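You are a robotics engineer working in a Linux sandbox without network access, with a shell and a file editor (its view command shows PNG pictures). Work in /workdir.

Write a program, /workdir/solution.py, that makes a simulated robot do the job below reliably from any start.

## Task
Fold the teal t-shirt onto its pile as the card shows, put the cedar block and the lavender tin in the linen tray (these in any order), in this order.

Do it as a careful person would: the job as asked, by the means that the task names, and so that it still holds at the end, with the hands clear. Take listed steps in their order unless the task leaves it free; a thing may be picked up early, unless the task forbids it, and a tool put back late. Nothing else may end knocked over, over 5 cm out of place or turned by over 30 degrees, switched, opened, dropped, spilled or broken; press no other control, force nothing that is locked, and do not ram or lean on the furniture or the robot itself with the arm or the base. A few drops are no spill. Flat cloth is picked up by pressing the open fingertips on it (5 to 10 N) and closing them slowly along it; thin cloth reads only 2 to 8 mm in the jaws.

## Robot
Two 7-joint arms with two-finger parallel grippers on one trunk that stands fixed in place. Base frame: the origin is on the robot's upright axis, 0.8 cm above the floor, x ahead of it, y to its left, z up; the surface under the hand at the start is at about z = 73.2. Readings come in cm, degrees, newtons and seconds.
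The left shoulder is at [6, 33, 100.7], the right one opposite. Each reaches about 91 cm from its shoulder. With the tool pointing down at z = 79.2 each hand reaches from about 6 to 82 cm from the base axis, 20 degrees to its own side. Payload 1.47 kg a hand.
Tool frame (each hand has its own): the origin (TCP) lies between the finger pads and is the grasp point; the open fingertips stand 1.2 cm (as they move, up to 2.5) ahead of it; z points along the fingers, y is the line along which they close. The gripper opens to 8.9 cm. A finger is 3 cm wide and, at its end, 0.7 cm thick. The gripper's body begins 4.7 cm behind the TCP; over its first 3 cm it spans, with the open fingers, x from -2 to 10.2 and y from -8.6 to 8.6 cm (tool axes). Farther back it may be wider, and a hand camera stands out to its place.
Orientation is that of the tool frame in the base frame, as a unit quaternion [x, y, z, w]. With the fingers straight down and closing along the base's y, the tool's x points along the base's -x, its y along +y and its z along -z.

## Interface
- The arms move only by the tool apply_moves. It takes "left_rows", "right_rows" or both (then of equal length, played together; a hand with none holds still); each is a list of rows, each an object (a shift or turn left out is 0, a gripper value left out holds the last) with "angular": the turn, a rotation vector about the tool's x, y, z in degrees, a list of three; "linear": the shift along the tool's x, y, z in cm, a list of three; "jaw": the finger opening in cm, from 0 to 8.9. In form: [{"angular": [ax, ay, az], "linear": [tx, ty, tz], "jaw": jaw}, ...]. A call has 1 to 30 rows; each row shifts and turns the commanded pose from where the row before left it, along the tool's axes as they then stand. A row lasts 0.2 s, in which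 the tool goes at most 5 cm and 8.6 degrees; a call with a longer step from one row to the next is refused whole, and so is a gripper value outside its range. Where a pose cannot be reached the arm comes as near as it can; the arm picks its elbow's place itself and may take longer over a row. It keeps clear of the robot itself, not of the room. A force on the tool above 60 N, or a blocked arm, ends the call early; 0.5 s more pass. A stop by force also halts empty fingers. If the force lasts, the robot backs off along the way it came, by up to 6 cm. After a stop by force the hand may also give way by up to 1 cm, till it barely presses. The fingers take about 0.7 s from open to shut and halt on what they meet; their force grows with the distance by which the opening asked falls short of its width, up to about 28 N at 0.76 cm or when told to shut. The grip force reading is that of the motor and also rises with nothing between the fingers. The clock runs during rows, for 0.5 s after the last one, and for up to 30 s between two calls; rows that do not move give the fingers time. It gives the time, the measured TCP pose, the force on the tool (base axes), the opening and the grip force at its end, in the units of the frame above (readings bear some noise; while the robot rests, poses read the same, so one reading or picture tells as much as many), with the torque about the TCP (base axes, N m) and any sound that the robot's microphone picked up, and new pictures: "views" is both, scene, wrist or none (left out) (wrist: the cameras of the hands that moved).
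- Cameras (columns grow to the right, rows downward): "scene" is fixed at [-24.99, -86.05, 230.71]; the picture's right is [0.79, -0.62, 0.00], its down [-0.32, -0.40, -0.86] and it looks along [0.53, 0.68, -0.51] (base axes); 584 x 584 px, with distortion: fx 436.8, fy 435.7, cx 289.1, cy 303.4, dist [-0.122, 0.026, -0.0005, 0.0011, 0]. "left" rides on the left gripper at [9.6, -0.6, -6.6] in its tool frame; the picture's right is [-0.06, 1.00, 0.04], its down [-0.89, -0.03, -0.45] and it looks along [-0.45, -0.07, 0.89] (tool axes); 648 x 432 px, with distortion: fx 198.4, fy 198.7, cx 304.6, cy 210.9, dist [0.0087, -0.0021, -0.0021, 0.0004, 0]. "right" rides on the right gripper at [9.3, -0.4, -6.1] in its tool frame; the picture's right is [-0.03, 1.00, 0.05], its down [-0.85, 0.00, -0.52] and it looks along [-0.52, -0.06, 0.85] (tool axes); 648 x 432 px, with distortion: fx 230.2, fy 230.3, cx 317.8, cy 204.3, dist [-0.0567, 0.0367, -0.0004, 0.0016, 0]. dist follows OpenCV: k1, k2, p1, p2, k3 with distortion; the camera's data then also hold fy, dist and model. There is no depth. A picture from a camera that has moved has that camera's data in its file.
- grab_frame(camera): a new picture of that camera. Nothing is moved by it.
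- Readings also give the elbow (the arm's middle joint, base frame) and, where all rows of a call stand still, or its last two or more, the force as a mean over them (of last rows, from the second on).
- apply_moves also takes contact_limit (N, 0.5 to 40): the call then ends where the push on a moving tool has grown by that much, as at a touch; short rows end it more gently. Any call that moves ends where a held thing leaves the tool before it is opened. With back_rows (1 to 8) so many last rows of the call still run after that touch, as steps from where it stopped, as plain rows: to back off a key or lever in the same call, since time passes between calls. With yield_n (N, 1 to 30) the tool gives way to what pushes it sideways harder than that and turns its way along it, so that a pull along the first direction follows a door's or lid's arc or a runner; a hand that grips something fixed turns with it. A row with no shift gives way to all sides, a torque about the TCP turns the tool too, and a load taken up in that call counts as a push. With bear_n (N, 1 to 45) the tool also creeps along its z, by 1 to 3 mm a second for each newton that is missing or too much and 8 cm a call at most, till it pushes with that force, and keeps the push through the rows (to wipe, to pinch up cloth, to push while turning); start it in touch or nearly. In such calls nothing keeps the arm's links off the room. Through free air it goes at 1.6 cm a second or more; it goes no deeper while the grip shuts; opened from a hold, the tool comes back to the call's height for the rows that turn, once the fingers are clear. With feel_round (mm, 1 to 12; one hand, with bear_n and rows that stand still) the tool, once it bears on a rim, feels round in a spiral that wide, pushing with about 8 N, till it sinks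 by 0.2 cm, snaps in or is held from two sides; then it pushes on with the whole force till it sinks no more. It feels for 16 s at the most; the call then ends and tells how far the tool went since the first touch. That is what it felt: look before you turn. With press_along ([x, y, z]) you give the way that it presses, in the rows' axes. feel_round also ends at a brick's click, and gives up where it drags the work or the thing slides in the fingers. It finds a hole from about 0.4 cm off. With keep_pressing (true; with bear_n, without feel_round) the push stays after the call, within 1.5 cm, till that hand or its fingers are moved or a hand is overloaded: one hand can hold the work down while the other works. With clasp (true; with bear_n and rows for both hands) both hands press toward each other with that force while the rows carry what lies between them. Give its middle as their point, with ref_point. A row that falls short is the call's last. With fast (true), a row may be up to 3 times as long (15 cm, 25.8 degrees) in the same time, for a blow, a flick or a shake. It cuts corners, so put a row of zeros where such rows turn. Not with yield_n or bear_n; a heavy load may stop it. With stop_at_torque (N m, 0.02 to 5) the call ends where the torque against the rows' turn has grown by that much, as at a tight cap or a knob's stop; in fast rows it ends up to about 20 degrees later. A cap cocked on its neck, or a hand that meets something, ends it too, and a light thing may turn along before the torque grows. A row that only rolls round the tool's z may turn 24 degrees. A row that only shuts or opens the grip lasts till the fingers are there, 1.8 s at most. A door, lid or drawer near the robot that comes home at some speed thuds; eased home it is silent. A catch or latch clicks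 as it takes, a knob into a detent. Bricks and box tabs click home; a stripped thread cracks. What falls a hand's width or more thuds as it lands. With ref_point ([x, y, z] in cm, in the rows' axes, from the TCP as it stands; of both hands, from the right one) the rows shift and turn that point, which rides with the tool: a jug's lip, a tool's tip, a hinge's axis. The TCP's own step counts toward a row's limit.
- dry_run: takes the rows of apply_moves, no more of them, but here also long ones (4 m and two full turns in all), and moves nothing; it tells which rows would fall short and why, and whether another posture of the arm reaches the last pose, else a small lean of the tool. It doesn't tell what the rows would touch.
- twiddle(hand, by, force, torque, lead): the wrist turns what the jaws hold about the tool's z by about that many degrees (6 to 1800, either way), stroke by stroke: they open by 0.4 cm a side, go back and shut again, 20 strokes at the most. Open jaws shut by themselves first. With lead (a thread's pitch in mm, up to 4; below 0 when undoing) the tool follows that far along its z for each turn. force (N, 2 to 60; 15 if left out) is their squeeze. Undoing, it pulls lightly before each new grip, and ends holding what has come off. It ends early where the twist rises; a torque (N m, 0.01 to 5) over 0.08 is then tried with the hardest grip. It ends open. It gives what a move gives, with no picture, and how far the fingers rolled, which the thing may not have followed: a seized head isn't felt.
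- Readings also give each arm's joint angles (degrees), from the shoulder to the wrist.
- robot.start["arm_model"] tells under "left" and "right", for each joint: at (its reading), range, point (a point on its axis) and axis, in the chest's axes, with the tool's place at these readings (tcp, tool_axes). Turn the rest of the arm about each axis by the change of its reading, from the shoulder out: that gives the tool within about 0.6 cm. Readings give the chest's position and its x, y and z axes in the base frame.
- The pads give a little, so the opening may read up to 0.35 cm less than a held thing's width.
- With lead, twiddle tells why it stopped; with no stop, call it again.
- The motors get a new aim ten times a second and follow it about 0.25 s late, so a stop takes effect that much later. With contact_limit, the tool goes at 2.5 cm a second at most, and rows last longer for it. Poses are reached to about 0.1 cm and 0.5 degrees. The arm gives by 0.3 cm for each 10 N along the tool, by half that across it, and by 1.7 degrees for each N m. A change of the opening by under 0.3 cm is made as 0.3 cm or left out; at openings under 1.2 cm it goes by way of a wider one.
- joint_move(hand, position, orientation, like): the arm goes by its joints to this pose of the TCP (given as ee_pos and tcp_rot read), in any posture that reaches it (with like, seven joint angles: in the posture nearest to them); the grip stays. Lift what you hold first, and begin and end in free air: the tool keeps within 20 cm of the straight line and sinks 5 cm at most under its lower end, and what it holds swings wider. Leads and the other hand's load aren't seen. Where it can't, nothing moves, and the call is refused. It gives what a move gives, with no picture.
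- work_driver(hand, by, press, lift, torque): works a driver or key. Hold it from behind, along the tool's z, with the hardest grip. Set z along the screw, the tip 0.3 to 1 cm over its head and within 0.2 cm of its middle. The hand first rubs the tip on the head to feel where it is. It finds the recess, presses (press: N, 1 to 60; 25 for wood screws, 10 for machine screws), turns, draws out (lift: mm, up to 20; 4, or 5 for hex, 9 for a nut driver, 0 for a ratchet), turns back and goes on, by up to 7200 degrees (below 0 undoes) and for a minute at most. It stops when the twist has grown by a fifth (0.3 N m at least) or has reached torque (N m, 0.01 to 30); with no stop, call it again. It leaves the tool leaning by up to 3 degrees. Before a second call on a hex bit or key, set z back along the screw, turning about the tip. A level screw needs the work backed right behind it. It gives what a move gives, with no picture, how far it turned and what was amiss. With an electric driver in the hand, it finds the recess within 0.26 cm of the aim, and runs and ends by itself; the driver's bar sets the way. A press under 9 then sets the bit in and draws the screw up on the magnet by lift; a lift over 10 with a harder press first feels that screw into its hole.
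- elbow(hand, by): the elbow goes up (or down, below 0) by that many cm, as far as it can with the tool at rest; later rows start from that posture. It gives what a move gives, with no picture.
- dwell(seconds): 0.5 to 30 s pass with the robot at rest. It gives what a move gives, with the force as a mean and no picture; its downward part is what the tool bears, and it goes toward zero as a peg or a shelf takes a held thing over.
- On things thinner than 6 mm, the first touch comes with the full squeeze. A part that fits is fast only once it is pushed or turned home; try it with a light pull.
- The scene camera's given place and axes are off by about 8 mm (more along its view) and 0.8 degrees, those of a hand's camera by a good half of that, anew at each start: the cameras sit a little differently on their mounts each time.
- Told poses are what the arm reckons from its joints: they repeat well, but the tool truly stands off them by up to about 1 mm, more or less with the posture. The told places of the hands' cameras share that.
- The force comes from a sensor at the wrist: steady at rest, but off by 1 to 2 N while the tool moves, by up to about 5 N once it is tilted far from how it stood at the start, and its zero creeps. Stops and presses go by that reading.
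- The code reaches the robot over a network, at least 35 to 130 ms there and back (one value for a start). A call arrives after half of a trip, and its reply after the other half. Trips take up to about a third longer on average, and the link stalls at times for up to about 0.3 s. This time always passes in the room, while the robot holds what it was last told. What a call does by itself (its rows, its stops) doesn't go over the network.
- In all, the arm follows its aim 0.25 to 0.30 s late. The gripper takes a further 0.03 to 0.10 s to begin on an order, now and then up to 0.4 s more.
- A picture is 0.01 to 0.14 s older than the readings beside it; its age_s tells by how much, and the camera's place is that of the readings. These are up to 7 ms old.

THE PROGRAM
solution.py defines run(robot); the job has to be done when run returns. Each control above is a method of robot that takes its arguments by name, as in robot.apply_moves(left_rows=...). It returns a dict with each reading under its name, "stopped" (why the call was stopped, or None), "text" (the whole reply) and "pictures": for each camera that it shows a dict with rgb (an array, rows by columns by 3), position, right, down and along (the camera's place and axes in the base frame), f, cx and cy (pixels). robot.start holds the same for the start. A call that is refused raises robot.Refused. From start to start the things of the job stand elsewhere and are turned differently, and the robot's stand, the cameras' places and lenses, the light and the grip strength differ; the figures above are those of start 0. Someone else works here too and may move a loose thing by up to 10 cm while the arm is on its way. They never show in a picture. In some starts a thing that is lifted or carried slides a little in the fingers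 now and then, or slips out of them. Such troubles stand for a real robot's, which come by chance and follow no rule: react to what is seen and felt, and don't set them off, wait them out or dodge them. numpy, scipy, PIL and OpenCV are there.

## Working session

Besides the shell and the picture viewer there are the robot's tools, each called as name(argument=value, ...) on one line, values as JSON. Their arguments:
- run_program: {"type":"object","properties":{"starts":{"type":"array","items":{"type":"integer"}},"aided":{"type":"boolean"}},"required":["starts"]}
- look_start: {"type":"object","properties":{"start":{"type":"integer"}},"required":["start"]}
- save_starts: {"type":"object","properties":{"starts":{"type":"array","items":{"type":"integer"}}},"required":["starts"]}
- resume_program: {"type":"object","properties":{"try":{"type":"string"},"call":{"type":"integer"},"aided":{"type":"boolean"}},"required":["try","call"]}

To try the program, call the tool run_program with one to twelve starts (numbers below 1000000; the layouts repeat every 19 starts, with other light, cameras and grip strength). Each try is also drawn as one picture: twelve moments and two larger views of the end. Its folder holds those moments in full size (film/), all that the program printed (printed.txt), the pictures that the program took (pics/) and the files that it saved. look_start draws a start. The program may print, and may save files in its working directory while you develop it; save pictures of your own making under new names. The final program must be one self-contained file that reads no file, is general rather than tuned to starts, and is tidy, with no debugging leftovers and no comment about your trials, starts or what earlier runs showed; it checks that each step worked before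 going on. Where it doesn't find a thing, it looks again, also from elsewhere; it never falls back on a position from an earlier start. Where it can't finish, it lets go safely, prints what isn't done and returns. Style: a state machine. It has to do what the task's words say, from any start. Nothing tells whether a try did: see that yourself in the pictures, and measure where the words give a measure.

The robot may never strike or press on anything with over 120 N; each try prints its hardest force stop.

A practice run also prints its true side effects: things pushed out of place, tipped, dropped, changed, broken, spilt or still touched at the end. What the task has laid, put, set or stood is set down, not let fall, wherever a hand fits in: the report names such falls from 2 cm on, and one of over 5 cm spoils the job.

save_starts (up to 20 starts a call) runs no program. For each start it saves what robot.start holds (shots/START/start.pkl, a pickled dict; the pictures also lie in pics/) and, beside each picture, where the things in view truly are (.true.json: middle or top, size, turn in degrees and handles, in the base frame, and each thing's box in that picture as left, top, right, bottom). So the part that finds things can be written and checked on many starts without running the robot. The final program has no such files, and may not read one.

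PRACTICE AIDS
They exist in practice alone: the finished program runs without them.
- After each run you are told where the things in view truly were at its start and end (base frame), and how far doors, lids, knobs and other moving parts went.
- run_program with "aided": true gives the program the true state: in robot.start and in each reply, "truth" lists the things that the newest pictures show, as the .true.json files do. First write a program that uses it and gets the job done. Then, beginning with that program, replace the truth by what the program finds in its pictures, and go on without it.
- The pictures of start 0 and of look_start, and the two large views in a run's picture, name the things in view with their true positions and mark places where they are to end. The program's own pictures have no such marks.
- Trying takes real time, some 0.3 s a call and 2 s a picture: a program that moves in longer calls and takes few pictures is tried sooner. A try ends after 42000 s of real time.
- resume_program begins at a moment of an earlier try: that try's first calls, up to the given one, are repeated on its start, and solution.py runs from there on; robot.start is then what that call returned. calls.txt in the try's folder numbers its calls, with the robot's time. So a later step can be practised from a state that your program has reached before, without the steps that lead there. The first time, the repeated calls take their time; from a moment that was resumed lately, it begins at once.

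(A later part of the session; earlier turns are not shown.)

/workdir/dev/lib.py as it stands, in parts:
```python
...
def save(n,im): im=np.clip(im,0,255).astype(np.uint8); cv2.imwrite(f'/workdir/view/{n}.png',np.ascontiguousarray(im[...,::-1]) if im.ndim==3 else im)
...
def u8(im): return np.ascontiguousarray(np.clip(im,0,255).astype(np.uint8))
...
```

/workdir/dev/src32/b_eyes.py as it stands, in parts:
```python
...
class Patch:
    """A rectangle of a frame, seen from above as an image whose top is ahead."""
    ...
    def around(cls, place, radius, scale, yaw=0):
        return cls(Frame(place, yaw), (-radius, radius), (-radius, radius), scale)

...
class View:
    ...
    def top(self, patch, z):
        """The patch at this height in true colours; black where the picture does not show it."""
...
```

run_program(starts=[385,386,383,380,387,390,381,388,404,405,399,402], aided=true)

```text
start 385: the program ran to its end; ended at 1230 s after 554 calls; force stops 0; side effects: none; picture: runs/034_start385/film.png
truly, at the start (base frame, cm): teal baby t-shirt middle [77.7, 35.9, 77.5], its own corners (two of the hem, then the upper outer ends) [[73.3, 31.7, 74.3], [76.5, 33.6, 74.3], [86.4, 31.7, 74.7], [73.4, 44.6, 74.2]], the middle of its top edge [85.5, 41.1, 74.8], 24% lying open; cedar block middle [55.1, 47.4, 75.1], turned -71.0 degrees; linen tray top [73.3, -26.0, 74.5], turned -87.0 degrees; lavender tin middle [56.2, 34.6, 75.3], turned 36.0 degrees; folded baby t-shirt middle [68.4, -26.8, 77.5], turned -86.0 degrees; folded baby t-shirt middle [68.9, -26.1, 75.5], turned -88.0 degrees; linen tray middle [73.3, -26.0, 75.2], turned -87.0 degrees
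truly, at the end (base frame, cm): teal baby t-shirt middle [72.1, 23.8, 76.3], its own corners (two of the hem, then the upper outer ends) [[76.7, 26.7, 74.2], [77.5, 14.3, 74.8], [69.7, 30.9, 77.2], [78.0, 25.7, 75.5]], the middle of its top edge [74.8, 30.9, 74.3], 22% lying open; cedar block middle [55.1, 47.4, 75.1], turned -71.0 degrees; linen tray top [73.3, -26.0, 74.5], turned -87.0 degrees; lavender tin middle [56.3, 35.3, 75.3], turned 38.0 degrees; folded baby t-shirt middle [68.3, -26.8, 77.5], turned -85.0 degrees; folded baby t-shirt middle [68.9, -26.1, 75.5], turned -88.0 degrees; linen tray middle [73.3, -26.0, 75.2], turned -87.0 degrees
truly, parts that move: brown carton back wall turns from 90 (shut) to 0 (open) degrees: 178 at the start, 178 to 178 on the way, 178 at the end; brown carton back top flap turns from 90 (shut) to 0 (open) degrees: 0 at the start, 0 to 0 on the way, 0 at the end; brown carton back bottom flap turns from 90 (shut) to 0 (open) degrees: 0 at the start, 0 to 0 on the way, 0 at the end; brown carton left bottom flap turns from 90 (shut) to 0 (open) degrees: 0 at the start, 0 to 0 on the way, 0 at the end

start 386: the program ran to its end; ended at 336 s after 168 calls; force stops 0; side effects: none; picture: runs/034_start386/film.png
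truly, at the start (base frame, cm): teal baby t-shirt middle [76.7, 42.0, 76.1], its own corners (two of the hem, then the upper outer ends) [[79.3, 43.6, 73.3], [82.4, 37.6, 73.3], [80.9, 34.5, 73.2], [70.8, 47.2, 73.3]], the middle of its top edge [78.3, 39.4, 76.9], 23% lying open; cedar block middle [54.4, 54.0, 74.1], turned -127.0 degrees; linen tray top [74.7, -24.3, 73.6], turned -85.0 degrees; lavender tin middle [58.2, 43.9, 74.2], turned 11.0 degrees; folded baby t-shirt middle [69.8, -25.3, 76.6], turned -84.0 degrees; folded baby t-shirt middle [70.3, -24.6, 74.6], turned -86.0 degrees; linen tray middle [74.7, -24.3, 74.3], turned -85.0 degrees
truly, at the end (base frame, cm): teal baby t-shirt middle [67.6, -25.2, 78.8], its own corners (two of the hem, then the upper outer ends) [[75.2, -22.7, 79.4], [77.5, -26.0, 78.6], [67.9, -20.1, 79.0], [69.1, -30.8, 78.5]], the middle of its top edge [75.8, -23.8, 79.7], 25% lying open; cedar block middle [54.4, 54.0, 74.1], turned -127.0 degrees; lavender tin middle [87.1, -27.7, 74.6], turned -16.0 degrees; folded baby t-shirt middle [69.5, -25.3, 76.6], turned -84.0 degrees; folded baby t-shirt middle [70.3, -24.6, 74.6], turned -86.0 degrees; linen tray middle [74.7, -24.3, 74.3], turned -85.0 degrees; folding card middle [97.4, -20.6, 84.8], turned -84.0 degrees
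truly, parts that move: brown carton back bottom flap turns from 90 (shut) to 0 (open) degrees: 0 at the start, 0 to 0 on the way, 0 at the end; brown carton front bottom flap turns from 90 (shut) to 0 (open) degrees: 0 at the start, 0 to 0 on the way, 0 at the end; brown carton left bottom flap turns from 90 (shut) to 0 (open) degrees: 0 at the start, 0 to 0 on the way, 0 at the end

start 383: the program ran to its end; ended at 376 s after 193 calls; force stops 0; side effects: none; picture: runs/034_start383/film.png
truly, at the start (base frame, cm): teal baby t-shirt middle [76.5, 38.1, 76.9], its own corners (two of the hem, then the upper outer ends) [[81.2, 42.0, 73.7], [77.9, 40.4, 73.7], [68.1, 42.7, 74.1], [80.5, 29.2, 73.6]], the middle of its top edge [68.6, 33.3, 74.2], 24% lying open; cedar block middle [56.0, 49.6, 74.6], turned -91.0 degrees; linen tray top [70.5, -23.5, 73.9], turned -90.0 degrees; lavender tin middle [56.4, 39.0, 74.7], turned 3.0 degrees; folded baby t-shirt middle [65.9, -24.0, 76.9], turned -89.0 degrees; folded baby t-shirt middle [66.4, -23.4, 74.9], turned -92.0 degrees; linen tray middle [70.5, -23.5, 74.6], turned -90.0 degrees
truly, at the end (base frame, cm): teal baby t-shirt middle [65.2, -24.0, 79.1], its own corners (two of the hem, then the upper outer ends) [[74.1, -21.0, 78.7], [73.3, -25.1, 78.7], [67.5, -18.4, 79.9], [65.6, -28.3, 79.1]], the middle of its top edge [74.2, -24.2, 78.7], 25% lying open; cedar block middle [80.9, -18.8, 75.0], turned 179.0 degrees; lavender tin middle [81.5, -28.1, 75.1], turned -24.0 degrees; folded baby t-shirt middle [65.9, -24.0, 76.9], turned -89.0 degrees; folded baby t-shirt middle [66.4, -23.4, 74.9], turned -92.0 degrees; linen tray middle [70.5, -23.5, 74.6], turned -90.0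 degrees; folding card middle [93.7, -23.4, 85.2], turned -87.0 degrees
truly, parts that move: brown carton back wall turns from 90 (shut) to 0 (open) degrees: 178 at the start, 178 to 178 on the way, 178 at the end; brown carton back bottom flap turns from 90 (shut) to 0 (open) degrees: 0 at the start, 0 to 0 on the way, 0 at the end

start 380: the program ran to its end; ended at 773 s after 378 calls; force stops 0; side effects: none; picture: runs/034_start380/film.png
truly, at the start (base frame, cm): teal baby t-shirt middle [76.3, 33.1, 76.2], its own corners (two of the hem, then the upper outer ends) [[79.0, 34.5, 73.3], [81.6, 28.3, 73.3], [79.8, 25.3, 73.2], [70.8, 38.8, 73.4]], the middle of its top edge [77.6, 30.4, 76.9], 23% lying open; cedar block middle [55.1, 48.0, 74.2], turned -113.0 degrees; linen tray top [68.2, -31.5, 73.6], turned -89.0 degrees; lavender tin middle [60.8, 32.9, 74.3], turned -24.0 degrees; folded baby t-shirt middle [63.5, -32.1, 76.6], turned -88.0 degrees; folded baby t-shirt middle [64.0, -31.5, 74.6], turned -91.0 degrees; linen tray middle [68.2, -31.5, 74.3], turned -89.0 degrees
truly, at the end (base frame, cm): teal baby t-shirt middle [62.4, -31.6, 78.7], its own corners (two of the hem, then the upper outer ends) [[71.1, -27.5, 78.3], [71.8, -33.6, 77.7], [63.9, -26.3, 79.2], [64.3, -35.9, 78.6]], the middle of its top edge [71.3, -31.6, 78.5], 26% lying open; cedar block middle [79.2, -26.5, 74.6], turned -180.0 degrees; linen tray top [68.2, -31.5, 73.6], turned -89.0 degrees; lavender tin middle [79.2, -35.9, 74.7], turned -45.0 degrees; folded baby t-shirt middle [63.2, -32.1, 76.6], turned -88.0 degrees; folded baby t-shirt middle [63.9, -31.5, 74.6], turned -91.0 degrees; linen tray middle [68.2, -31.5, 74.3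], turned -89.0 degrees; folding card middle [92.1, -31.7, 84.8], turned -88.0 degrees
truly, parts that move: brown carton back wall turns from 90 (shut) to 0 (open) degrees: 178 at the start, 178 to 178 on the way, 178 at the end; brown carton back bottom flap turns from 90 (shut) to 0 (open) degrees: 0 at the start, 0 to 0 on the way, 0 at the end

start 387: the program ran to its end; ended at 544 s after 265 calls; force stops 0; side effects: none; picture: runs/034_start387/film.png
truly, at the start (base frame, cm): teal baby t-shirt middle [77.9, 19.0, 77.6], its own corners (two of the hem, then the upper outer ends) [[81.3, 23.5, 74.9], [83.2, 15.4, 74.9], [80.1, 9.4, 76.0], [72.0, 16.1, 74.9]], the middle of its top edge [74.6, 14.1, 80.5], 24% lying open; cedar block middle [59.8, 36.1, 75.8], turned -85.0 degrees; linen tray top [66.6, -45.3, 75.1], turned -101.0 degrees; lavender tin middle [61.1, 26.0, 75.9], turned 6.0 degrees; folded baby t-shirt middle [61.9, -44.9, 78.2], turned -100.0 degrees; folded baby t-shirt middle [62.5, -44.4, 76.2], turned -102.0 degrees
truly, at the end (base frame, cm): teal baby t-shirt middle [60.9, -44.8, 80.4], its own corners (two of the hem, then the upper outer ends) [[71.0, -38.2, 79.8], [70.1, -51.6, 80.6], [62.9, -41.5, 80.7], [61.9, -49.8, 80.3]], the middle of its top edge [69.2, -45.4, 80.8], 28% lying open; cedar block middle [78.0, -43.0, 76.2], turned -11.0 degrees; lavender tin middle [76.6, -51.9, 76.3], turned -15.0 degrees; folded baby t-shirt middle [61.9, -44.9, 78.2], turned -100.0 degrees; folded baby t-shirt middle [62.5, -44.4, 76.2], turned -102.0 degrees; linen tray middle [66.6, -45.3, 75.8], turned -101.0 degrees; folding card middle [90.8, -42.5, 86.4], turned -91.0 degrees
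truly, parts that move: brown carton left bottom flap turns from 90 (shut) to 0 (open) degrees: 0 at the start, 0 to 0 on the way, 0 at the end; brown carton front bottom flap turns from 90 (shut) to 0 (open) degrees: 0 at the start, 0 to 0 on the way, 0 at the end

start 390: the program ran to its end; ended at 1043 s after 510 calls; force stops 0; side effects: none; picture: runs/034_start390/film.png
truly, at the start (base frame, cm): teal baby t-shirt middle [82.3, 19.7, 76.1], its own corners (two of the hem, then the upper outer ends) [[79.4, 18.8, 73.2], [77.7, 25.3, 73.2], [79.8, 28.0, 73.1], [86.9, 13.3, 73.3]], the middle of its top edge [81.3, 22.6, 76.8], 22% lying open; cedar block middle [63.5, 38.3, 74.0], turned -95.0 degrees; linen tray top [63.3, -35.1, 73.5], turned -97.0 degrees; lavender tin middle [63.2, 26.9, 74.1], turned -3.0 degrees; folded baby t-shirt middle [58.8, -35.1, 76.5], turned -96.0 degrees; folded baby t-shirt middle [59.4, -34.5, 74.5], turned -99.0 degrees; linen tray middle [63.3, -35.1, 74.2], turned -97.0 degrees; folding card middle [88.0, -44.1, 84.7], turned -97.0 degrees
truly, at the end (base frame, cm): teal baby t-shirt middle [57.8, -35.0, 78.6], its own corners (two of the hem, then the upper outer ends) [[66.5, -32.1, 77.6], [66.7, -40.5, 78.6], [59.2, -30.5, 78.3], [60.7, -39.9, 79.0]], the middle of its top edge [66.6, -34.6, 78.7], 27% lying open; cedar block middle [73.8, -31.8, 74.4], turned 172.0 degrees; linen tray top [63.3, -35.1, 73.5], turned -97.0 degrees; lavender tin middle [73.0, -41.2, 74.5], turned -25.0 degrees; folded baby t-shirt middle [58.8, -35.1, 76.5], turned -96.0 degrees; folded baby t-shirt middle [59.4, -34.5, 74.5], turned -99.0 degrees; linen tray middle [63.3, -35.1, 74.2], turned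 -97.0 degrees; folding card middle [88.0, -44.1, 84.7], turned -97.0 degrees
truly, parts that move: brown carton front bottom flap turns from 90 (shut) to 0 (open) degrees: 0 at the start, 0 to 0 on the way, 0 at the end; brown carton left bottom flap turns from 90 (shut) to 0 (open) degrees: 0 at the start, 0 to 0 on the way, 0 at the end; brown carton back bottom flap turns from 90 (shut) to 0 (open) degrees: 0 at the start, 0 to 0 on the way, 0 at the end; brown carton right bottom flap turns from 90 (shut) to 0 (open) degrees: -0 at the start, -0 to -0 on the way, -0 at the end

start 381: the program ran to its end; ended at 1257 s after 577 calls; force stops 0; side effects: none; picture: runs/034_start381/film.png
truly, at the start (base frame, cm): teal baby t-shirt middle [79.9, 12.0, 78.3], its own corners (two of the hem, then the upper outer ends) [[84.9, 15.4, 75.1], [81.4, 14.1, 75.1], [71.9, 17.4, 75.6], [82.8, 2.7, 75.1]], the middle of its top edge [71.4, 8.0, 75.7], 24% lying open; cedar block middle [59.1, 25.7, 75.9], turned -95.0 degrees; linen tray top [65.2, -46.6, 75.4], turned -92.0 degrees; lavender tin middle [59.2, 11.0, 76.1], turned -18.0 degrees; folded baby t-shirt middle [60.7, -47.0, 78.4], turned -91.0 degrees; folded baby t-shirt middle [61.2, -46.4, 76.4], turned -93.0 degrees
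truly, at the end (base frame, cm): teal baby t-shirt middle [59.7, -48.0, 80.6], its own corners (two of the hem, then the upper outer ends) [[68.0, -44.8, 79.9], [69.3, -50.2, 80.5], [62.0, -43.4, 81.1], [60.7, -51.2, 80.3]], the middle of its top edge [68.4, -47.5, 80.1], 27% lying open; cedar block middle [75.9, -42.6, 76.3], turned 1.0 degrees; lavender tin middle [76.1, -51.7, 76.5], turned -57.0 degrees; folded baby t-shirt middle [61.3, -48.0, 78.4], turned -88.0 degrees; folded baby t-shirt middle [61.8, -47.3, 76.4], turned -91.0 degrees; linen tray middle [65.8, -47.4, 76.1], turned -89.0 degrees; folding card middle [87.7, -53.8, 86.6], turned -95.0 degrees
truly, parts that move: brown carton left bottom flap turns from 90 (shut) to 0 (open) degrees: 0 at the start, 0 to 0 on the way, 0 at the end; brown carton front bottom flap turns from 90 (shut) to 0 (open) degrees: 0 at the start, 0 to 0 on the way, 0 at the end

start 388: the program ran to its end; ended at 371 s after 186 calls; force stops 0; side effects: none; picture: runs/034_start388/film.png
truly, at the start (base frame, cm): teal baby t-shirt middle [79.0, 21.6, 75.9], its own corners (two of the hem, then the upper outer ends) [[74.1, 19.9, 73.6], [70.0, 27.6, 73.7], [73.6, 29.9, 74.2], [84.9, 17.8, 73.6]], the middle of its top edge [79.4, 25.2, 76.1], 28% lying open; cedar block middle [53.2, 35.0, 74.6], turned -88.0 degrees; linen tray top [71.9, -40.7, 73.9], turned -82.0 degrees; lavender tin middle [55.1, 25.0, 74.6], turned 29.0 degrees
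truly, at the end (base frame, cm): teal baby t-shirt middle [66.2, -41.9, 79.1], its own corners (two of the hem, then the upper outer ends) [[73.7, -35.6, 79.4], [77.1, -44.9, 78.7], [66.2, -36.0, 80.1], [68.3, -45.4, 79.0]], the middle of its top edge [75.1, -41.6, 78.8], 27% lying open; cedar block middle [81.3, -34.7, 75.0], turned -172.0 degrees; lavender tin middle [83.0, -43.8, 75.0], turned -13.0 degrees; folded baby t-shirt middle [67.5, -41.8, 76.9], turned -81.0 degrees; folded baby t-shirt middle [67.9, -41.1, 74.9], turned -84.0 degrees; linen tray middle [72.0, -40.7, 74.5], turned -82.0 degrees; folding card middle [93.9, -30.4, 85.2], turned -85.0 degrees

start 404: the program ran to its end; ended at 530 s after 409 calls; force stops 0; side effects: baby tee is still touched; picture: runs/034_start404/film.png
truly, at the start (base frame, cm): teal baby t-shirt middle [77.7, 35.9, 77.5], its own corners (two of the hem, then the upper outer ends) [[73.3, 31.7, 74.3], [76.5, 33.6, 74.3], [86.4, 31.7, 74.7], [73.4, 44.6, 74.2]], the middle of its top edge [85.5, 41.1, 74.8], 24% lying open; cedar block middle [55.1, 47.4, 75.1], turned -71.0 degrees; linen tray top [73.3, -26.0, 74.5], turned -87.0 degrees; lavender tin middle [56.2, 34.6, 75.3], turned 36.0 degrees
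truly, at the end (base frame, cm): teal baby t-shirt middle [59.2, 20.0, 75.8], its own corners (two of the hem, then the upper outer ends) [[66.2, 33.9, 89.0], [51.5, 35.4, 74.4], [48.5, 12.0, 63.9], [78.0, 16.9, 75.0]], the middle of its top edge [60.1, 5.9, 74.3], 67% lying open; cedar block middle [55.1, 47.4, 75.1], turned -71.0 degrees; linen tray top [73.3, -26.0, 74.5], turned -87.0 degrees; lavender tin middle [56.2, 34.6, 75.3], turned 36.0 degrees; folded baby t-shirt middle [68.4, -26.8, 77.5], turned -86.0 degrees; folded baby t-shirt middle [68.9, -26.1, 75.5], turned -88.0 degrees; linen tray middle [73.3, -26.0, 75.2], turned -87.0 degrees
truly, parts that move: brown carton back wall turns from 90 (shut) to 0 (open) degrees: 178 at the start, 178 to 178 on the way, 178 at the end; brown carton back top flap turns from 90 (shut) to 0 (open) degrees: 0 at the start, 0 to 0 on the way, 0 at the end; brown carton back bottom flap turns from 90 (shut) to 0 (open) degrees: 0 at the start, 0 to 0 on the way, 0 at the end; brown carton right wall turns from 90 (shut) to 0 (open) degrees: 2 at the start, 2 to 2 on the way, 2 at the end; brown carton left bottom flap turns from 90 (shut) to 0 (open) degrees: 0 at the start, 0 to 0 on the way, 0 at the end

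start 405: the program ran to its end; ended at 1115 s after 537 calls; force stops 0; side effects: none; picture: runs/034_start405/film.png
truly, at the start (base frame, cm): teal baby t-shirt middle [76.7, 42.0, 76.1], its own corners (two of the hem, then the upper outer ends) [[79.3, 43.6, 73.3], [82.4, 37.6, 73.3], [80.9, 34.6, 73.2], [70.8, 47.3, 73.3]], the middle of its top edge [78.3, 39.4, 76.9], 23% lying open; cedar block middle [54.4, 54.0, 74.1], turned -127.0 degrees; linen tray top [74.7, -24.3, 73.6], turned -85.0 degrees; lavender tin middle [58.2, 43.9, 74.2], turned 11.0 degrees; folded baby t-shirt middle [69.8, -25.3, 76.6], turned -84.0 degrees; folded baby t-shirt middle [70.3, -24.6, 74.6], turned -86.0 degrees; linen tray middle [74.7, -24.3, 74.3], turned -85.0 degrees
truly, at the end (base frame, cm): teal baby t-shirt middle [68.9, -25.3, 78.9], its own corners (two of the hem, then the upper outer ends) [[77.7, -20.2, 78.3], [75.9, -28.3, 78.3], [70.7, -19.9, 79.6], [69.6, -30.1, 78.5]], the middle of its top edge [78.0, -24.3, 77.8], 27% lying open; cedar block middle [86.1, -18.5, 74.5], turned -175.0 degrees; linen tray top [74.7, -24.4, 73.6], turned -85.0 degrees; lavender tin middle [87.1, -27.6, 74.6], turned -15.0 degrees; folded baby t-shirt middle [69.9, -25.3, 76.6], turned -84.0 degrees; folded baby t-shirt middle [70.4, -24.6, 74.6], turned -86.0 degrees; linen tray middle [74.7, -24.4, 74.3], turned -85.0 degrees; folding card middle [97.4, -20.6, 84.8], turned -84.0 degrees

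start 399: the program ran to its end; ended at 788 s after 384 calls; force stops 0; side effects: none; picture: runs/034_start399/film.png
truly, at the start (base frame, cm): teal baby t-shirt middle [76.3, 33.1, 76.2], its own corners (two of the hem, then the upper outer ends) [[79.0, 34.5, 73.3], [81.6, 28.3, 73.3], [79.8, 25.3, 73.2], [70.8, 38.8, 73.4]], the middle of its top edge [77.6, 30.4, 76.9], 23% lying open; cedar block middle [55.1, 48.0, 74.2], turned -113.0 degrees; linen tray top [68.2, -31.5, 73.6], turned -89.0 degrees; lavender tin middle [60.8, 32.9, 74.3], turned -24.0 degrees; folded baby t-shirt middle [63.5, -32.1, 76.6], turned -88.0 degrees; folded baby t-shirt middle [64.0, -31.5, 74.6], turned -91.0 degrees; linen tray middle [68.2, -31.5, 74.3], turned -89.0 degrees; folding card middle [92.1, -31.7, 84.8], turned -88.0 degrees
truly, at the end (base frame, cm): teal baby t-shirt middle [63.3, -32.5, 78.8], its own corners (two of the hem, then the upper outer ends) [[72.4, -28.1, 78.6], [73.2, -35.3, 78.6], [65.5, -27.5, 79.7], [64.3, -37.9, 78.2]], the middle of its top edge [71.5, -33.1, 79.1], 25% lying open; cedar block middle [79.2, -26.8, 74.6], turned -179.0 degrees; lavender tin middle [79.6, -35.7, 74.7], turned -44.0 degrees; folded baby t-shirt middle [63.4, -32.2, 76.6], turned -88.0 degrees; folded baby t-shirt middle [64.0, -31.5, 74.6], turned -91.0 degrees; linen tray middle [68.2, -31.6, 74.3], turned -89.0 degrees; folding card middle [92.1, -31.7, 84.8], turned -88.0 degrees
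truly, parts that move: brown carton back bottom flap turns from 90 (shut) to 0 (open) degrees: 0 at the start, 0 to 0 on the way, 0 at the end

start 402: the program ran to its end; ended at 1107 s after 500 calls; force stops 0; side effects: none; picture: runs/034_start402/film.png
truly, at the start (base frame, cm): teal baby t-shirt middle [76.5, 38.1, 76.9], its own corners (two of the hem, then the upper outer ends) [[81.2, 42.1, 73.7], [77.9, 40.4, 73.7], [68.1, 42.7, 74.1], [80.5, 29.2, 73.6]], the middle of its top edge [68.6, 33.3, 74.2], 24% lying open; cedar block middle [56.0, 49.6, 74.6], turned -91.0 degrees; linen tray top [70.5, -23.5, 73.9], turned -90.0 degrees; lavender tin middle [56.4, 39.0, 74.7], turned 3.0 degrees; folded baby t-shirt middle [65.9, -24.0, 76.9], turned -89.0 degrees; folded baby t-shirt middle [66.4, -23.4, 74.9], turned -92.0 degrees; linen tray middle [70.5, -23.5, 74.6], turned -90.0 degrees
truly, at the end (base frame, cm): teal baby t-shirt middle [62.5, 13.3, 74.4], its own corners (two of the hem, then the upper outer ends) [[76.7, 25.9, 74.3], [79.4, 2.6, 74.7], [56.3, -6.9, 74.4], [52.1, 32.7, 74.1]], the middle of its top edge [57.3, 12.4, 73.7], 71% lying open; cedar block middle [56.0, 49.6, 74.6], turned -91.0 degrees; linen tray top [70.7, -23.8, 73.9], turned -91.0 degrees; lavender tin middle [56.4, 39.0, 74.7], turned 3.0 degrees; folded baby t-shirt middle [66.0, -24.2, 76.9], turned -90.0 degrees; folded baby t-shirt middle [66.6, -23.6, 74.9], turned -93.0 degrees; linen tray middle [70.7, -23.8, 74.6], turned -91.0 degrees
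truly, parts that move: brown carton back wall turns from 90 (shut) to 0 (open) degrees: 178 at the start, 178 to 178 on the way, 178 at the end; brown carton back bottom flap turns from 90 (shut) to 0 (open) degrees: 0 at the start, 0 to 0 on the way, 0 at the end
```

```bash
cd /workdir/dev; python3 st.py 34 2>&1 | cut -c1-1100; echo; tail -12 ../runs/034_start386/printed.txt | cut -c1-220; grep -n Hitch ../runs/034_start404/printed.txt | cut -c1-200 | head -8
```

```text
380: >U 41.4 m0.2 >C 43.8 m0.26 >Sr-70 m0.35 >Sr-20 m0.26 U -0.2 0.3 >Sr-26 m0.14 D 1.4 1.4 >Sr-22 m0.22 U -1.1 -1.4 >U 39.1 m0.2 >Sr75 m0.26 U -1.8 1.0 >Sr-16 m0.22 D -0.5 0.1 >SIDE [32.3 15.7] 0.83 m0.57 >U 36.3 m0.45 >C >U 38.3 m0.15 >Sr76 m0.62 >Sr-22 m0.11 D 2.2 0.6 >Sr-24 m0.6 >Sr-23 m0.15 D -0.6 0.5 >SIDE [33.1 15.] 0.86 >TURN [33.6 14.9] 0.88 >HEM drift -1.0 [17.3 15.2] 0.88 >stack > [-8.2 -7.4] [9.7 8.] [17.7 14.9] 0.88 yaw 5 top9.7 neck 0.15 pink 0 flaws [-0.3 -0.2 0.7 0.4 -0.8 -0.1 0.7 -0.7] [0.2 0.1] >PAT > [-8.7 -7.3] [9.1 8.] [17.3 15.] 0.89 yaw 6 top8.2 neck 0.15 pink 0 flaws [-0.7 -0.1 0.1 0.5 -0.3 -0.3 0.7 -0.7] [0.1 0.2] >take_stock >pick >pass_on >pick >stow >take_stock >pick >pass_on >pick >stow >take_stock t 766.6
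381: >U 40.1 m0.1 >Sl-66 m0.19 U 0.9 -0.6 >Sl21 m0.15 D -0.3 -1.7 >Sl28 m0.13 U 0.6 0.8 >Sl22 m0.2 D -1.8 -0.1 >U 41.7 m0.19 >C 36.0 m0.32 >U 36.8 m0.31 >C 41.9 m0.28 >U 40.8 m0.21 >C 35.9 m0.49 >U 41.8 m0.2 >C >U 41.3 m0.12 >Sr73 m0.66 >Sr-14 m0.18 U -0.3 -0.4 >Sr-26 m0.11 D 0.1 0.5 >SIDE [33.8 15.5] 0.87 >TURN [33.5 15.4] 0.89 >HEM drift 0.2 [17. 15.1] 0.91 >stack > [-9.9 -7.6] [7. 8.2] [17.1 15.7] 0.89 yaw -2 top8.9 neck 0.14 pink 11 flaws [-0.9 0.6 -2. 0.6 0.9 0. 0.6 -0.4] [0.3 -0.3] >fetch >U 36.0 38.1 m0.22 >C >U 40.9 m0.31 >Sr73 m0.13 D -0.2 0.7 >SIDE [34.1 15.8] 0.83 m0.59 >U 39.3 m0.19 >C 42.1 m0.18 >U 36.0 39.1 m0.16 >Sr78 m0.12 D 0.5 0.3 >SIDE [34.1 15.3] 0.86 >TURN [33.6 15.4] 0.87 >HEM drift 1.3 [17.8 15.2] 0.9 >stack > [-9.1 -7.6] [8.5 7.8] [17.5 15.4] 0.9 yaw 1 top8.8 neck 0.14 pink 0 flaws [-0.5 0.3 -0.5 0.2 0.1 0.1 0.7 -0.] [0.1 0.2] >PAT > [-9.2 -7.7] [8.3 8.] [17.2 15.7] 0.91 yaw 2 top7.4 neck 0.13 pink 0 flaws [-0.8 0.6 -0.7 0.5 0.2 0.2 0.8 -0.4] [0.2 -0.] >take_stock >pick >stow >take_stock >pick >pass_on >pick >stow >take_stock t 1246.8
383: >U 39.9 m0.16 >Sr72 m0.32 >Sr-19 m0.12 D -0.6 0.1 >SIDE [33.5 14.2] 0.91 >TURN [34.1 14.5] 0.89 >HEM drift -1.2 [16.9 14.6] 0.93 >stack > [-8.4 -7.7] [9.4 6.9] [17.9 14.4] 0.92 yaw -1 top9.2 neck 0.13 pink 4 flaws [-0.1 -0.7 0.4 -0.7 -0.6 0.1 0.5 -0.1] [-0.4 -0.7] >PAT > [-8.7 -7.5] [9.3 7.] [18. 14.5] 0.91 yaw 0 top7.7 neck 0.14 pink 2 flaws [-0. -0.6 0.3 -0.6 -0.3 -0. 0.6 0.1] [-0.3 -0.2] >take_stock >pick >pass_on >pick >stow >take_stock >pick >pass_on >pick >stow >take_stock t 371.8
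385: >U 40.0 m0.18 >C 42.4 m0.2 >U 42.2 m0.3 >C 35.2 m0.45 >Sr-77 m0.31 >Sr-24 m0.11 D 1.6 2.3 >Sr-20 m0.41 >Sr-23 m0.22 D -0.5 -0.1 >SIDE [33. 14.6] 0.9 >TURN [34.9 15.] 0.84 m0.69 >U 38.9 >U 39.4 m0.21 >C 42.2 m0.22 >Sr-71 m0.35 >Sr-16 m0.16 U 1.4 0.2 >Sr-24 m0.14 D 0.7 0.1 >SIDE [33.8 14.1] 0.94 >TURN [34.8 14.5] 0.91 >HEM drift -0.6 [17.7 14.7] 0.89 >stack > [-8.8 -7.6] [9.9 8.6] [17.7 14.5] 0.9 yaw 12 top8.7 neck 0.09 pink 9 flaws [-0.3 -0.6 0.9 1. -0.2 0. 0.5 1.3] [0.6 3.4] >fetch >U 37.6 m0.33 >C >U 43.8 m0.18 >C 38.9 m0.31 >Sr-73 m0.41 >Sr-19 m0.07 D 1.5 0.9 >Sr-20 m0.22 U 1.2 -1.4 >Sr-28 m0.17 D -0.3 0.4 >SIDE [33.2 14.2] 0.9 >TURN [35. 14.6] 0.84 m0.77 >U 43.8 m0.22 >C 38.0 m0.21 >Sr-74 m0.3 >Sr-19 m0.12 D 0.8 1.7 >SIDE [33.3 14.5] 0.93 >TURN [35.3 14.4] 0.89 >HEM drift -1.4 [17.8 15.] 0.9 >stack > [-8.1 -7.4] [10.1 7.7] [17.7 14.1] 0.9 yaw 8 top8.3 neck 0.09 pink 8 flaws [-0.3 -1. 1.1 0.1 -0.9 -0.1 0.6 2.] [0.1 3.2] >fetch >U Not done: the t-shirt is not folded onto its pile. Not done: the lavender tin is not in the tray. Not done: the cedar block is not in the tray. t 122
386: >U 37.4 m0.26 >C 42.2 m0.28 >Sr-71 m0.19 D 0.1 -0.7 >SIDE [34. 14.9] 0.85 >TURN [34. 15.2] 0.86 >HEM drift -0.1 [18.4 15.5] 0.86 >stack > [-9.5 -7.5] [8.4 7.8] [17.3 15.2] 0.91 yaw 4 top9.2 neck 0.14 pink 1 flaws [-0.7 0.1 -0.6 0.2 0.5 -0.1 0.5 0.7] [0.2 1.3] >PAT > [-10.2 -7.6] [7.8 7.7] [17.5 15.2] 0.9 yaw 4 top7.4 neck 0.13 pink 2 flaws [-0.5 0.1 -1.2 0.1 1.2 0. 0.4 0.3] [0.1 0.9] >take_stock >pick >pass_on >pick >stow >take_stock t 330.3
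387: >U 33.4 37.3 >U 34.9 39.3 m0.15 >C 40.3 m0.2 >Sr-61 m0.18 U 0.9 -2.2 >Sr-22 m0.23 U -1.3 -0.7 >Sr-24 m0.17 D 1.0 1.1 >SIDE [34.3 15.] 0.87 >TURN [33.8 15.4] 0.87 >HEM drift 1.2 [17.9 15.9] 0.86 >stack > [-9. -8.6] [9.2 8.] [17.6 16.6] 0.9 yaw 4 top8.7 neck 0.13 pink 0 flaws [-0.4 1.5 0.2 0.4 -0. 1. 0.6 0.1] [-0.4 0.2] >PAT > [-9.1 -8.3] [9. 8.1] [17.4 16.4] 0.9 yaw 4 top7.3 neck 0.13 pink 0 flaws [-0.6 1.3 0. 0.6 0.1 0.8 0.8 0.2] [-0.1 0.6] >take_stock >pick >pass_on >pick >stow >take_stock >pick >pass_on >pick >stow >take_stock t 535.3
388: >U 36.7 m0.17 >Sr63 m0.58 >Sr-13 m0.11 D -0.9 0.4 >SIDE [34.9 14.8] 0.89 >TURN [34.9 14.9] 0.9 >HEM drift 1.6 [17.8 15.3] 0.88 >stack > [-9.1 -8.] [8.9 7.4] [18. 15.4] 0.91 yaw 0 top8.6 neck 0.12 pink 0 flaws [0. 0.3 -0.1 -0.2 0.1 0.5 0.7 -1.5] [-0.3 -1.7] >PAT > [-9.2 -7.8] [8.8 7.6] [17.9 15.5] 0.9 yaw 1 top7.3 neck 0.13 pink 0 flaws [-0.1 0.4 -0.2 0.1 0.2 0.2 0.9 -1.2] [-0.1 -1.2] >take_stock >pick >stow >take_stock >pick >pass_on >pick >stow >take_stock t 363.9
390: >U 40.1 m0.16 >Sr72 m0.15 U 0.4 1.8 >Sr-19 m0.09 D 1.2 0.5 >SIDE [34.7 15.3] 0.88 >TURN [35. 15.2] 0.89 >HEM drift -0.8 [18. 16.2] 0.89 >stack > [-8.3 -8.7] [10.4 7.6] [18.6 16.1] 0.89 yaw 3 top9.7 neck 0.16 pink 0 flaws [0.6 1. 1.4 0. -0.7 1.2 1. -0.4] [-0.5 -0.5] >PAT > [-8.5 -8.6] [10. 8.1] [18.4 16.6] 0.89 yaw 2 top7.7 neck 0.12 pink 0 flaws [0.4 1.5 1. 0.5 -0.5 1. 0.9 -0.] [-0.2 0.] >fetch >U 43.0 m0.2 >C 38.5 m0.33 >Sl74 m0.19 D 0.3 -2.0 >Sl20 m0.09 U 1.6 1.3 >Sl25 m0.15 D 0.4 -1.0 >SIDE [33.7 14.5] 0.93 >TURN [34.6 14.5] 0.91 >HEM drift 1.9 [17.9 14.3] 0.93 >stack > [-8.9 -7.5] [9.2 7.2] [18. 14.4] 0.93 yaw 2 top8.4 neck 0.09 pink 1 flaws [0. -0.7 0.2 -0.4 -0.1 -0. 0.7 -1.8] [-0.2 -1.8] >fetch >U 38.2 m0.16 >C 33.3 m0.24 >C >U 42.8 m0.2 >C >U 41.1 m0.11 >Sl-72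 m0.69 >Sl21 m0.08 U 0.0 1.8 >Sl17 m0.19 D -0.8 0.7 >SIDE [34.2 15.2] 0.88 >TURN [34.4 15.1] 0.88 >HEM drift 1.5 [17.8 14.8] 0.91 >stack > [-8.9 -7.6] [10. 8.1] [18.1 15.1] 0.88 yaw 6 top9.2 neck 0.07 pink 0 flaws [0.1 0. 1. 0.5 -0.1 0. 0.9 -0.1] [0.2 0.8] >PAT > [-9. -7.4] [9.5 8.7] [18. 15.4] 0.88 yaw 8 top7.4 neck
399: >U 37.7 m0.28 >C >U 39.1 m0.39 >Sr72 m0.17 D -0.7 0.0 >SIDE [34.1 14.9] 0.86 >TURN [34. 15.] 0.89 >HEM drift 0.4 [17.8 15.3] 0.85 >stack > [-8. -8.] [9.8 7.1] [17.4 15.1] 0.91 yaw -4 top8.0 neck 0.12 pink 3 flaws [-0.6 -0. 0.8 -0.5 -1. 0.4 0.3 -1.9] [-0.6 -3.] >fetch >U 43.3 m0.11 >C 42.7 m0.22 >Sr-69 m0.29 D -0.5 0.9 >Sr-19 m0.31 >Sr-21 m0.14 D 1.4 1.1 >Sr-21 m0.46 >U 41.7 m0.11 >Sr76 m0.31 >Sr-18 m0.15 D -0.9 0.3 >SIDE [32.8 14.5] 0.9 >TURN [33.7 14.5] 0.9 >HEM drift -0.3 [18.2 16.4] 0.86 >stack > [-7.9 -7.8] [9.8 6.5] [17.7 14.3] 0.89 yaw 0 top9.4 neck 0.13 pink 11 flaws [-0.3 -0.8 0.8 -1. -1.1 0.3 0.4 -1.1] [-0.7 -1.8] >PAT > [-8. -7.9] [9.4 6.4] [17.4 14.3] 0.91 yaw 0 top7.6 neck 0.13 pink 7 flaws [-0.6 -0.8 0.4 -1.1 -1. 0.3 0.7 -0.9] [-0.7 -1.6] >take_stock >pick >pass_on >pick >stow >take_stock >pick >pass_on >pick >stow >take_stock t 783.3
402: >U 39.0 m0.3 >C 41.1 m0.3 >Sr-72 m0.2 U 0.6 -1.0 >Sr-24 m0.08 D -1.3 0.4 >SIDE [34. 14.5] 0.9 >TURN [33.8 15.3] 0.84 m0.67 >U 43.8 m0.19 >C 37.6 m0.36 >Sr-75 m0.22 U 2.6 -1.5 >Sr-20 m0.11 D -2.1 1.0 >Sr-14 m0.2 U 1.0 -0.7 >Sr-28 m0.09 D -1.4 1.1 >U 41.6 m0.21 >C 39.7 m0.37 >Sl76 m0.27 U 0.4 -1.6 >Sl30 m0.24 U 1.3 -3.9 >Sl36 m0.3 U -1.6 0.6 >Sl18 m0.17 U 1.6 -2.0 >U 41.3 m0.11 >Sr70 m0.08 D 0.8 1.8 >SIDE [34.5 14.3] 0.92 >TURN [33.4 14.8] 0.91 >HEM drift 0.4 [17.8 15.3] 0.89 >stack > [-8.8 -9.] [10.1 6.7] [18.4 15.5] 0.9 yaw -4 top9.1 neck 0.14 pink 6 flaws [0.4 0.4 1.1 -0.9 -0.2 1.4 0.8 -0.4] [-1. -1.9] >fetch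 >U 38.3 m0.14 >C >U 34.9 34.6 35.3 35.8 m0.15 >C 40.6 m0.19 >U 40.6 m0.15 >C 41.1 m0.18 >U 40.2 m0.16 >C 42.5 m0.2 >U Not done: the t-shirt is not folded onto its pile. Not done: the lavender tin is not in the tray. Not done: the cedar block is not in the tray. t 1103.8
404: >U 35.0 39.8 m0.15 >Sr71 m0.17 D -0.9 0.1 >SIDE [34.8 14.8] 0.88 >TURN [34.6 15.1] 0.89 >HEM drift 0.2 [17.6 15.6] 0.89 >stack > [-9.4 -8.4] [8.8 7.2] [18.2 15.7] 0.87 yaw 0 top9.6 neck 0.15 pink 3 flaws [0.2 0.6 -0.2 -0.3 0.4 0.9 0.6 -1.7] [-0.6 -2.3] >fetch >U 40.0 m0.12 >Sr62 !in spread: a pose was out of reach! !in inspect: a pose was out of reach! !in inspect: a pose was out of reach! !in inspect: a pose was out of reach! !in inspect: a pose was out of reach! !in inspect: a pose was out of reach! !in inspect: a pose was out of reach! !in inspect: a pose was out of reach! !in inspect: a pose was out of reach! !in inspect: a move by the joints was refused: it found no way there; n! !in inspect: a move by the joints was refused: it found no way there; n! !in inspect: a move by the joints was refused: it found no way there; n! !in inspect: a move by the joints was refused: it found no way there; n! !in inspect: a move by the joints was refused: it found no way there; n! !in inspect: a move by the joints was refused: it found no way there; n! !in inspect: a move by the joints wa
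405: >U 38.0 m0.2 >C >U 41.5 m0.19 >C 43.2 m0.22 >Sr-75 m0.29 U 1.6 -1.9 >Sr-24 m0.06 D -1.1 1.2 >SIDE [34.5 13.8] 0.87 >TURN [34.5 14.2] 0.88 >HEM drift -0.2 [18.1 15.2] 0.85 >stack > [-10.1 -7.5] [8.1 7.4] [18. 14.9] 0.88 yaw 1 top8.6 neck 0.13 pink 2 flaws [0. -0.2 -0.9 -0.1 1.1 -0. 0.6 -1.3] [-0.1 -1.3] >PAT > [-10.5 -7.5] [7.8 7.2] [18. 14.7] 0.9 yaw 2 top7.2 neck 0.13 pink 3 flaws [-0. -0.4 -1.2 -0.3 1.5 -0.1 0.6 -0.9] [-0.1 -0.8] >fetch >U 37.4 m0.54 >U 38.3 m0.3 >C 41.5 m0.3 >Sr-67 m0.15 D -0.9 -1.7 >Sr-23 m0.22 U 0.0 -0.3 >Sr-26 m0.31 >Sr-34 m0.94 >U 38.2 m0.21 >C 41.9 m0.27 >Sr-68 m0.15 U 0.3 -1.2 >Sr-22 m0.19 D -1.0 -1.0 >SIDE [34.4 15.1] 0.79 m0.8 >U 37.1 m0.16 >C >U 40.3 m0.1 >Sr70 m0.13 D -0.6 0.5 >SIDE [33.3 14.1] 0.93 >TURN [34.1 14.2] 0.93 >HEM drift -2.8 [16.9 15.5] 0.92 >stack > [-8.4 -7.6] [9.7 7.1] [18.1 14.8] 0.89 yaw 0 top8.9 neck 0.09 pink 2 flaws [0.1 -0.3 0.7 -0.4 -0.6 0.1 0.8 0.2] [-0.3 0.] >PAT > [-9.1 -7.4] [9.3 7.4] [18.4 14.7] 0.89 yaw 2 top7.3 neck 0.12 pink 0 flaws [0.4 -0.4 0.3 -0.1 0.1 -0.1 0.7 0.3] [-0.1 0.5] >take_stock >pick >pass_on >pick >stow 

STATE stow t 319.1
  bring n17 dt4.3 t323 r2477 | l [46.8 45.3 96.2] F1 8.88 q[ 18 -33 -37 148 -20  32  -4] | r [ 86.1 -27.8  77.4] F1 5.02 q[ 4 60  0 64  4 23 -4] 
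  set_down n18 dt3.3 t327 r2481 | l [46.8 45.3 96.2] F1 8.88 q[ 18 -33 -37 148 -20  32  -4] | r [ 86.1 -27.8  73.9] F1 5.02 q[ 4 64  0 62  4 20 -4] STOP stopped in row 13 (right hand): the force on the tool changed by as
set down at 0.39
  set_down n10 dt3.6 t330 r2485 | l [46.8 45.3 96.2] F1 8.88 q[ 18 -33 -37 148 -20  32  -4] | r [ 86.1 -27.8  88. ] F1 6.77 q[ 4 51 -1 62  3 33 -3] 
STATE take_stock t 330.3
  look n5 dt2.5 t333 r2486 | l [46.7 45.2 96.1] F1 8.88 q[ 18 -33 -37 148 -20  31  -4] | r [ 70.4 -24.7  92.1] F1 8.88 q[  9  18  -2 108   0  24   0] 
  keep 24 down
stowed {'lavender tin': (array([-3.8, -4.5]), array([5.9, 5.9])), 'cedar block': (array([-12.8,   3.2]), array([8.1, 2.1]))}
  recover n4 dt1.6 t334 r2489 | l [46.7 45.2 96.1] F1 8.88 q[ 18 -33 -37 148 -20  31  -4] | r [ 70.4 -24.7  92.1] F1 8.88 q[  9  18  -2 108   0  24   0] 
  recover n4 dt1.4 t336 r2490 | l [46.7 45.2 96.1] F1 8.88 q[ 18 -33 -37 148 -20  31  -4] | r [ 70.4 -24.7  92.1] F1 8.88 q[  9  18  -2 108   0  24   0] 
                                                                                                                                                                                                                            
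205:Hitch in spread: a pose was out of reach
211:Hitch in inspect: a pose was out of reach
217:Hitch in inspect: a pose was out of reach
223:Hitch in inspect: a pose was out of reach
229:Hitch in inspect: a pose was out of reach
235:Hitch in inspect: a pose was out of reach
241:Hitch in inspect: a pose was out of reach
247:Hitch in inspect: a pose was out of reach
```

```bash
cd /workdir/dev; sed -n 192,222p ../runs/034_start404/printed.txt | cut -c1-250; grep -n "refused" ../runs/034_start404/printed.txt | head -1; sed -n 252,266p ../runs/034_start404/printed.txt | cut -c1-250; sed -n '/^def is_teal/,$p' ../src/b_eyes.py | grep -n -A48 "^def find_tin\|^def find_thing" | head -70
```

```text
STATE judge_lie t 342.5
misfit 0.12 yaw -9 crease [24.3 -6.6]
STATE spread t 342.5
PAR {'s1': -2.7, 'hi': 0.3, 'ctl': 0.0, 'htl': 0.0, 'ctr': 0.63, 'htr': -0.04, 'n': 0}
  hold 1 left len 20.0 [True, True]
  hold -1 right len 23.6 [True, True]
GEO 36.0 1.6
spread right centre 22.4 askew 62 35 20
  pinch n11 dt3.9 t346 r3057 | l [60.7  5.5 75. ] F0 3.76 q[-146  -33  174  124    4  -12    2] | r [83.4 -3.8 74.9] F1 3.81 q[ 19  66   0  65 -23   3  25] 
  squeeze n8 dt2.2 t349 r3078 | l [61.1  6.9 74.2] F5 0.19 q[-150  -34  176  124    0  -14    3] | r [83.4 -2.  74.2] F4 0.24 q[ 21  69  -1  62 -23   4  26] 
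  carry n24 dt7.0 t356 r3153 | l [ 41.4  23.6 108.4] F1 0.19 q[ -87  -11   77   96 -148  -81  103] | r [ 44.2  -1.6 113.9] F1 0.24 q[ 39   7   0  74   0  98 103] 
  carry n37 dt4.8 t360 r3202 | l [68.  24.8 79.8] F1 0.19 q[-170  -77  122   28 -103  -80   98] | r [74.8  2.2 85.1] F1 0.24 q[29 45 -3 77  0 28 92] 
     ! left hand out of reach, approached as far as the arm can: row 19 (row 19: the arm is stretched; short by 0.4 cm and 0.0 degrees)
Hitch in spread: a pose was out of reach
  recover n4 dt2.3 t363 r3222 | l [68.  24.8 79.8] F1 0.19 q[-170  -78  122   27 -103  -80   98] | r [74.8  2.2 89.1] F1 3.97 q[29 42 -3 75  0 33 91] 
  recover n0 dt365.9 t366 r3253 | l [68.  24.8 79.8] F1 0.19 q[-170  -78  121   27 -102  -80   99] | r [ 46.7 -35.4  97.1] F1 3.97 q[ 21 -35 -25 151 -23  34  13] 
STATE inspect t 365.9
  lift_hands n3 dt1.1 t367 r3266 | l [67.8 25.7 81.8] F1 0.19 q[-169  -77  113   29  -95  -84   97] | r [ 46.7 -35.4  97.1] F1 3.97 q[ 21 -35 -25 151 -23  34  13] 
     ! left hand out of reach, approached as far as the arm can: row 1 (row 1: the arm is stretched; short by 1.2 cm and 0.0 degrees)
Hitch in inspect: a pose was out of reach
  recover n4 dt1.4 t368 r3281 | l [67.8 25.7 81.9] F1 0.19 q[-170  -77  113   28  -95  -84   98] | r [ 46.7 -35.3  97.1] F1 3.97 q[ 21 -35 -25 151 -23  33  13] 
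  recover n0 dt369.2 t369 r3289 | l [67.7 25.7 81.9] F1 0.19 q[-170  -77  113   28  -95  -84   98] | r [ 46.7 -35.3  97.1] F1 3.97 q[ 21 -35 -25 151 -23  33  13] 
STATE inspect t 369.2
  lift_hands n2 dt1.0 t370 r3300 | l [67.6 26.1 82.8] F1 0.19 q[-168  -77  109   30  -92  -86   96] | r [ 46.7 -35.3  97.1] F1 3.97 q[ 21 -35 -25 151 -23  33  13] 
     ! left hand out of reach, approached as far as the arm can: row 1 (row 1: the arm is stretched; short by 3.2 cm and 0.0 degrees)
Hitch in inspect: a pose was out of reach
  recover n4 dt1.6 t372 r3316 | l [67.6 26.1 82.8] F1 0.19 q[-169  -77  109   29  -92  -86   97] | r [ 46.7 -35.4  97.2] F1 3.97 q[ 21 -35 -25 151 -23  34  13] 
  recover n0 dt372.7 t373 r3326 | l [67.6 26.1 82.8] F0 0.19 q[-169  -77  109   29  -92  -86   97] | r [ 46.7 -35.4  97.2] F1 3.97 q[ 21 -35 -25 151 -23  34  13] 
STATE inspect t 372.7
  lift_hands n2 dt0.9 t374 r3336 | l [67.4 27.1 84.4] F1 0.19 q[-171  -76  108   28  -92  -88   97] | r [ 46.7 -35.4  97.2] F1 3.97 q[ 21 -35 -25 151 -23  34  13] 
     ! left hand out of reach, approached as far as the arm can: row 1 (row 1: the arm is stretched; short by 2.0 cm and 0.0 degrees)
257:Hitch in inspect: a move by the joints was refused: it found no way there; nothing moved
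     ! left hand out of reach, approached as far as the arm can: row 1 (row 1: joint 1, 6 at its end (1 is at the shoulder); short by 2.2 cm and 1.0 degrees)
Hitch in inspect: a pose was out of reach
  recover n4 dt1.5 t392 r3507 | l [66.7 33.1 88.4] F1 0.19 q[-175  -74  100   29  -84  -94   92] | r [ 46.7 -35.3  97.2] F1 3.97 q[ 21 -35 -24 151 -22  33  13] 
  recover n0 dt392.9 t393 r3514 | l [66.7 33.1 88.4] F0 0.19 q[-175  -74  100   29  -84  -94   92] | r [ 46.7 -35.3  97.1] F1 3.97 q[ 21 -35 -24 151 -22  33  13] 
STATE inspect t 392.9
Hitch in inspect: a move by the joints was refused: it found no way there; nothing moved
  recover n4 dt1.7 t395 r3528 | l [66.7 33.1 88.4] F0 0.19 q[-175  -74  100   29  -84  -94   92] | r [ 46.7 -35.3  97.1] F1 3.97 q[ 21 -35 -24 151 -22  33  13] 
  recover n0 dt395.4 t395 r3536 | l [66.7 33.1 88.4] F0 0.19 q[-175  -74  100   29  -84  -94   92] | r [ 46.7 -35.3  97.1] F1 3.97 q[ 21 -35 -24 151 -22  33  13] 
STATE inspect t 395.4
Hitch in inspect: a move by the joints was refused: it found no way there; nothing moved
  recover n4 dt1.6 t397 r3551 | l [66.7 33.1 88.4] F1 0.19 q[-175  -74  100   29  -84  -94   92] | r [ 46.7 -35.3  97.1] F1 3.97 q[ 21 -35 -24 151 -22  33  13] 
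  recover n0 dt397.9 t398 r3558 | l [66.7 33.1 88.4] F0 0.19 q[-175  -74  100   29  -84  -94   92] | r [ 46.7 -35.3  97.2] F1 3.97 q[ 21 -35 -24 151 -22  33  13] 
STATE inspect t 397.9
Hitch in inspect: a move by the joints was refused: it found no way there; nothing moved
  recover n4 dt1.6 t400 r3573 | l [66.7 33.1 88.4] F0 0.19 q[-175  -74  100   29  -84  -94   92] | r [ 46.7 -35.3  97.1] F1 3.97 q[ 21 -35 -24 151 -22  33  12] 
83:def find_tin(view, patch, z, allowed):
84-    """The tin is a small compact patch of lavender, or of white where the light glares on its lid."""
85-    top = view.top(patch, z + 1.4)
86-    red, green, blue = cv2.split(cv2.GaussianBlur(top, (0, 0), 1.0))
87-    lavender = coloured(top, 275, 35, 0.15)
88-    for mask in lavender | (blue > 0.96 * green) & (red > 0.93 * green) & (red > 130), lavender:
89-        for blob in patch.blobs(ndimage.binary_opening(ndimage.binary_fill_holes(mask & allowed), iterations=2), 8):
90-            centre, radius = cv2.minEnclosingCircle(patch.outline(blob).astype(np.float32))
91-            ring = centre + (radius + 1) * np.array([heading(angle) for angle in range(0, 360, 10)])
92-            compact = blob.sum() > 1.7 * (radius * patch.scale) ** 2
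93-            if 1.8 < radius < 4.2 and compact and patch.sample(blue < 0.93 * red, ring).mean() > 0.65:
94-                return Thing(Frame(centre, 0), np.full(2, 2 * radius))
95-    return None
96-
97-
98-def find_block(view, patch, z, allowed):
99-    """The block is the sharp-edged oblong that is redder than the wood round it."""
100-    top = view.top(patch, z + 1.4)
101-    smooth = cv2.GaussianBlur(top, (0, 0), 0.12 * patch.scale) + 10
102-    redness = np.log(smooth[..., 0] / smooth[..., 1]) - 0.3 * np.log(smooth[..., 1])
103-    warm = coloured(top, 25, 45, 0.1) & allowed
104-    if not warm.any():
105-        return None
106-    found, best = None, 0.03
107-    for level in np.median(redness[warm]) + np.arange(0.03, 0.5, 0.025):
108-        mask = ndimage.binary_opening((redness > level) & warm, iterations=max(1, int(0.3 * patch.scale)))
109-        for blob in patch.blobs(mask, 8):
110-            frame, size = box_of(patch.outline(blob))
111-            filled = ndimage.binary_fill_holes(blob).sum() / patch.scale ** 2 / np.prod(size + 1 / patch.scale)
112-            if 4.5 < size[0] < 8.5 and 1.6 < size[1] < 5.2 and filled > 0.75:
113-                depth = patch.depth(blob)
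114-                inner, outer = (depth > 0) & (depth < 0.5), (depth < 0) & (depth > -0.5)
115-                score = (np.median(redness[inner]) - np.percentile(redness[outer], 70)) * filled ** 3
116-                if score > best and warm[outer].mean() > 0.6:
117-                    found, best = Thing(frame, size), score
118-    return found
119-
120-
```

```bash
cd /workdir/dev; cat > t1.py <<'EOF'
from kv import *
views,work,z,_=pickle.load(open('/workdir/runs/034_start386/k024_down.pkl','rb'))
pa=Patch.around([76,-24],22,14); save('a',u8(views[0].top(pa,z+2.5)))
EOF
python3 t1.py; grep -n -B1 -A6 "^def is_" ../src/b_eyes.py | grep -v '^[0-9]*-$'
```

```text
134:def is_teal(image):
135-    return coloured(image, 178, 37, 0.22)
138:def is_wood(image):
139-    return coloured(image, 45, 45, 0.13) & (image[..., 0] > 90)
142:def is_pink(image):
143-    return coloured(image, 345, 35, 0.09)
146-def box_of(points):
147-    """The frame (long side ahead) and the size of the least rectangle round these points."""
148-    centre, size, yaw = cv2.minAreaRect(np.asarray(points, np.float32))
```

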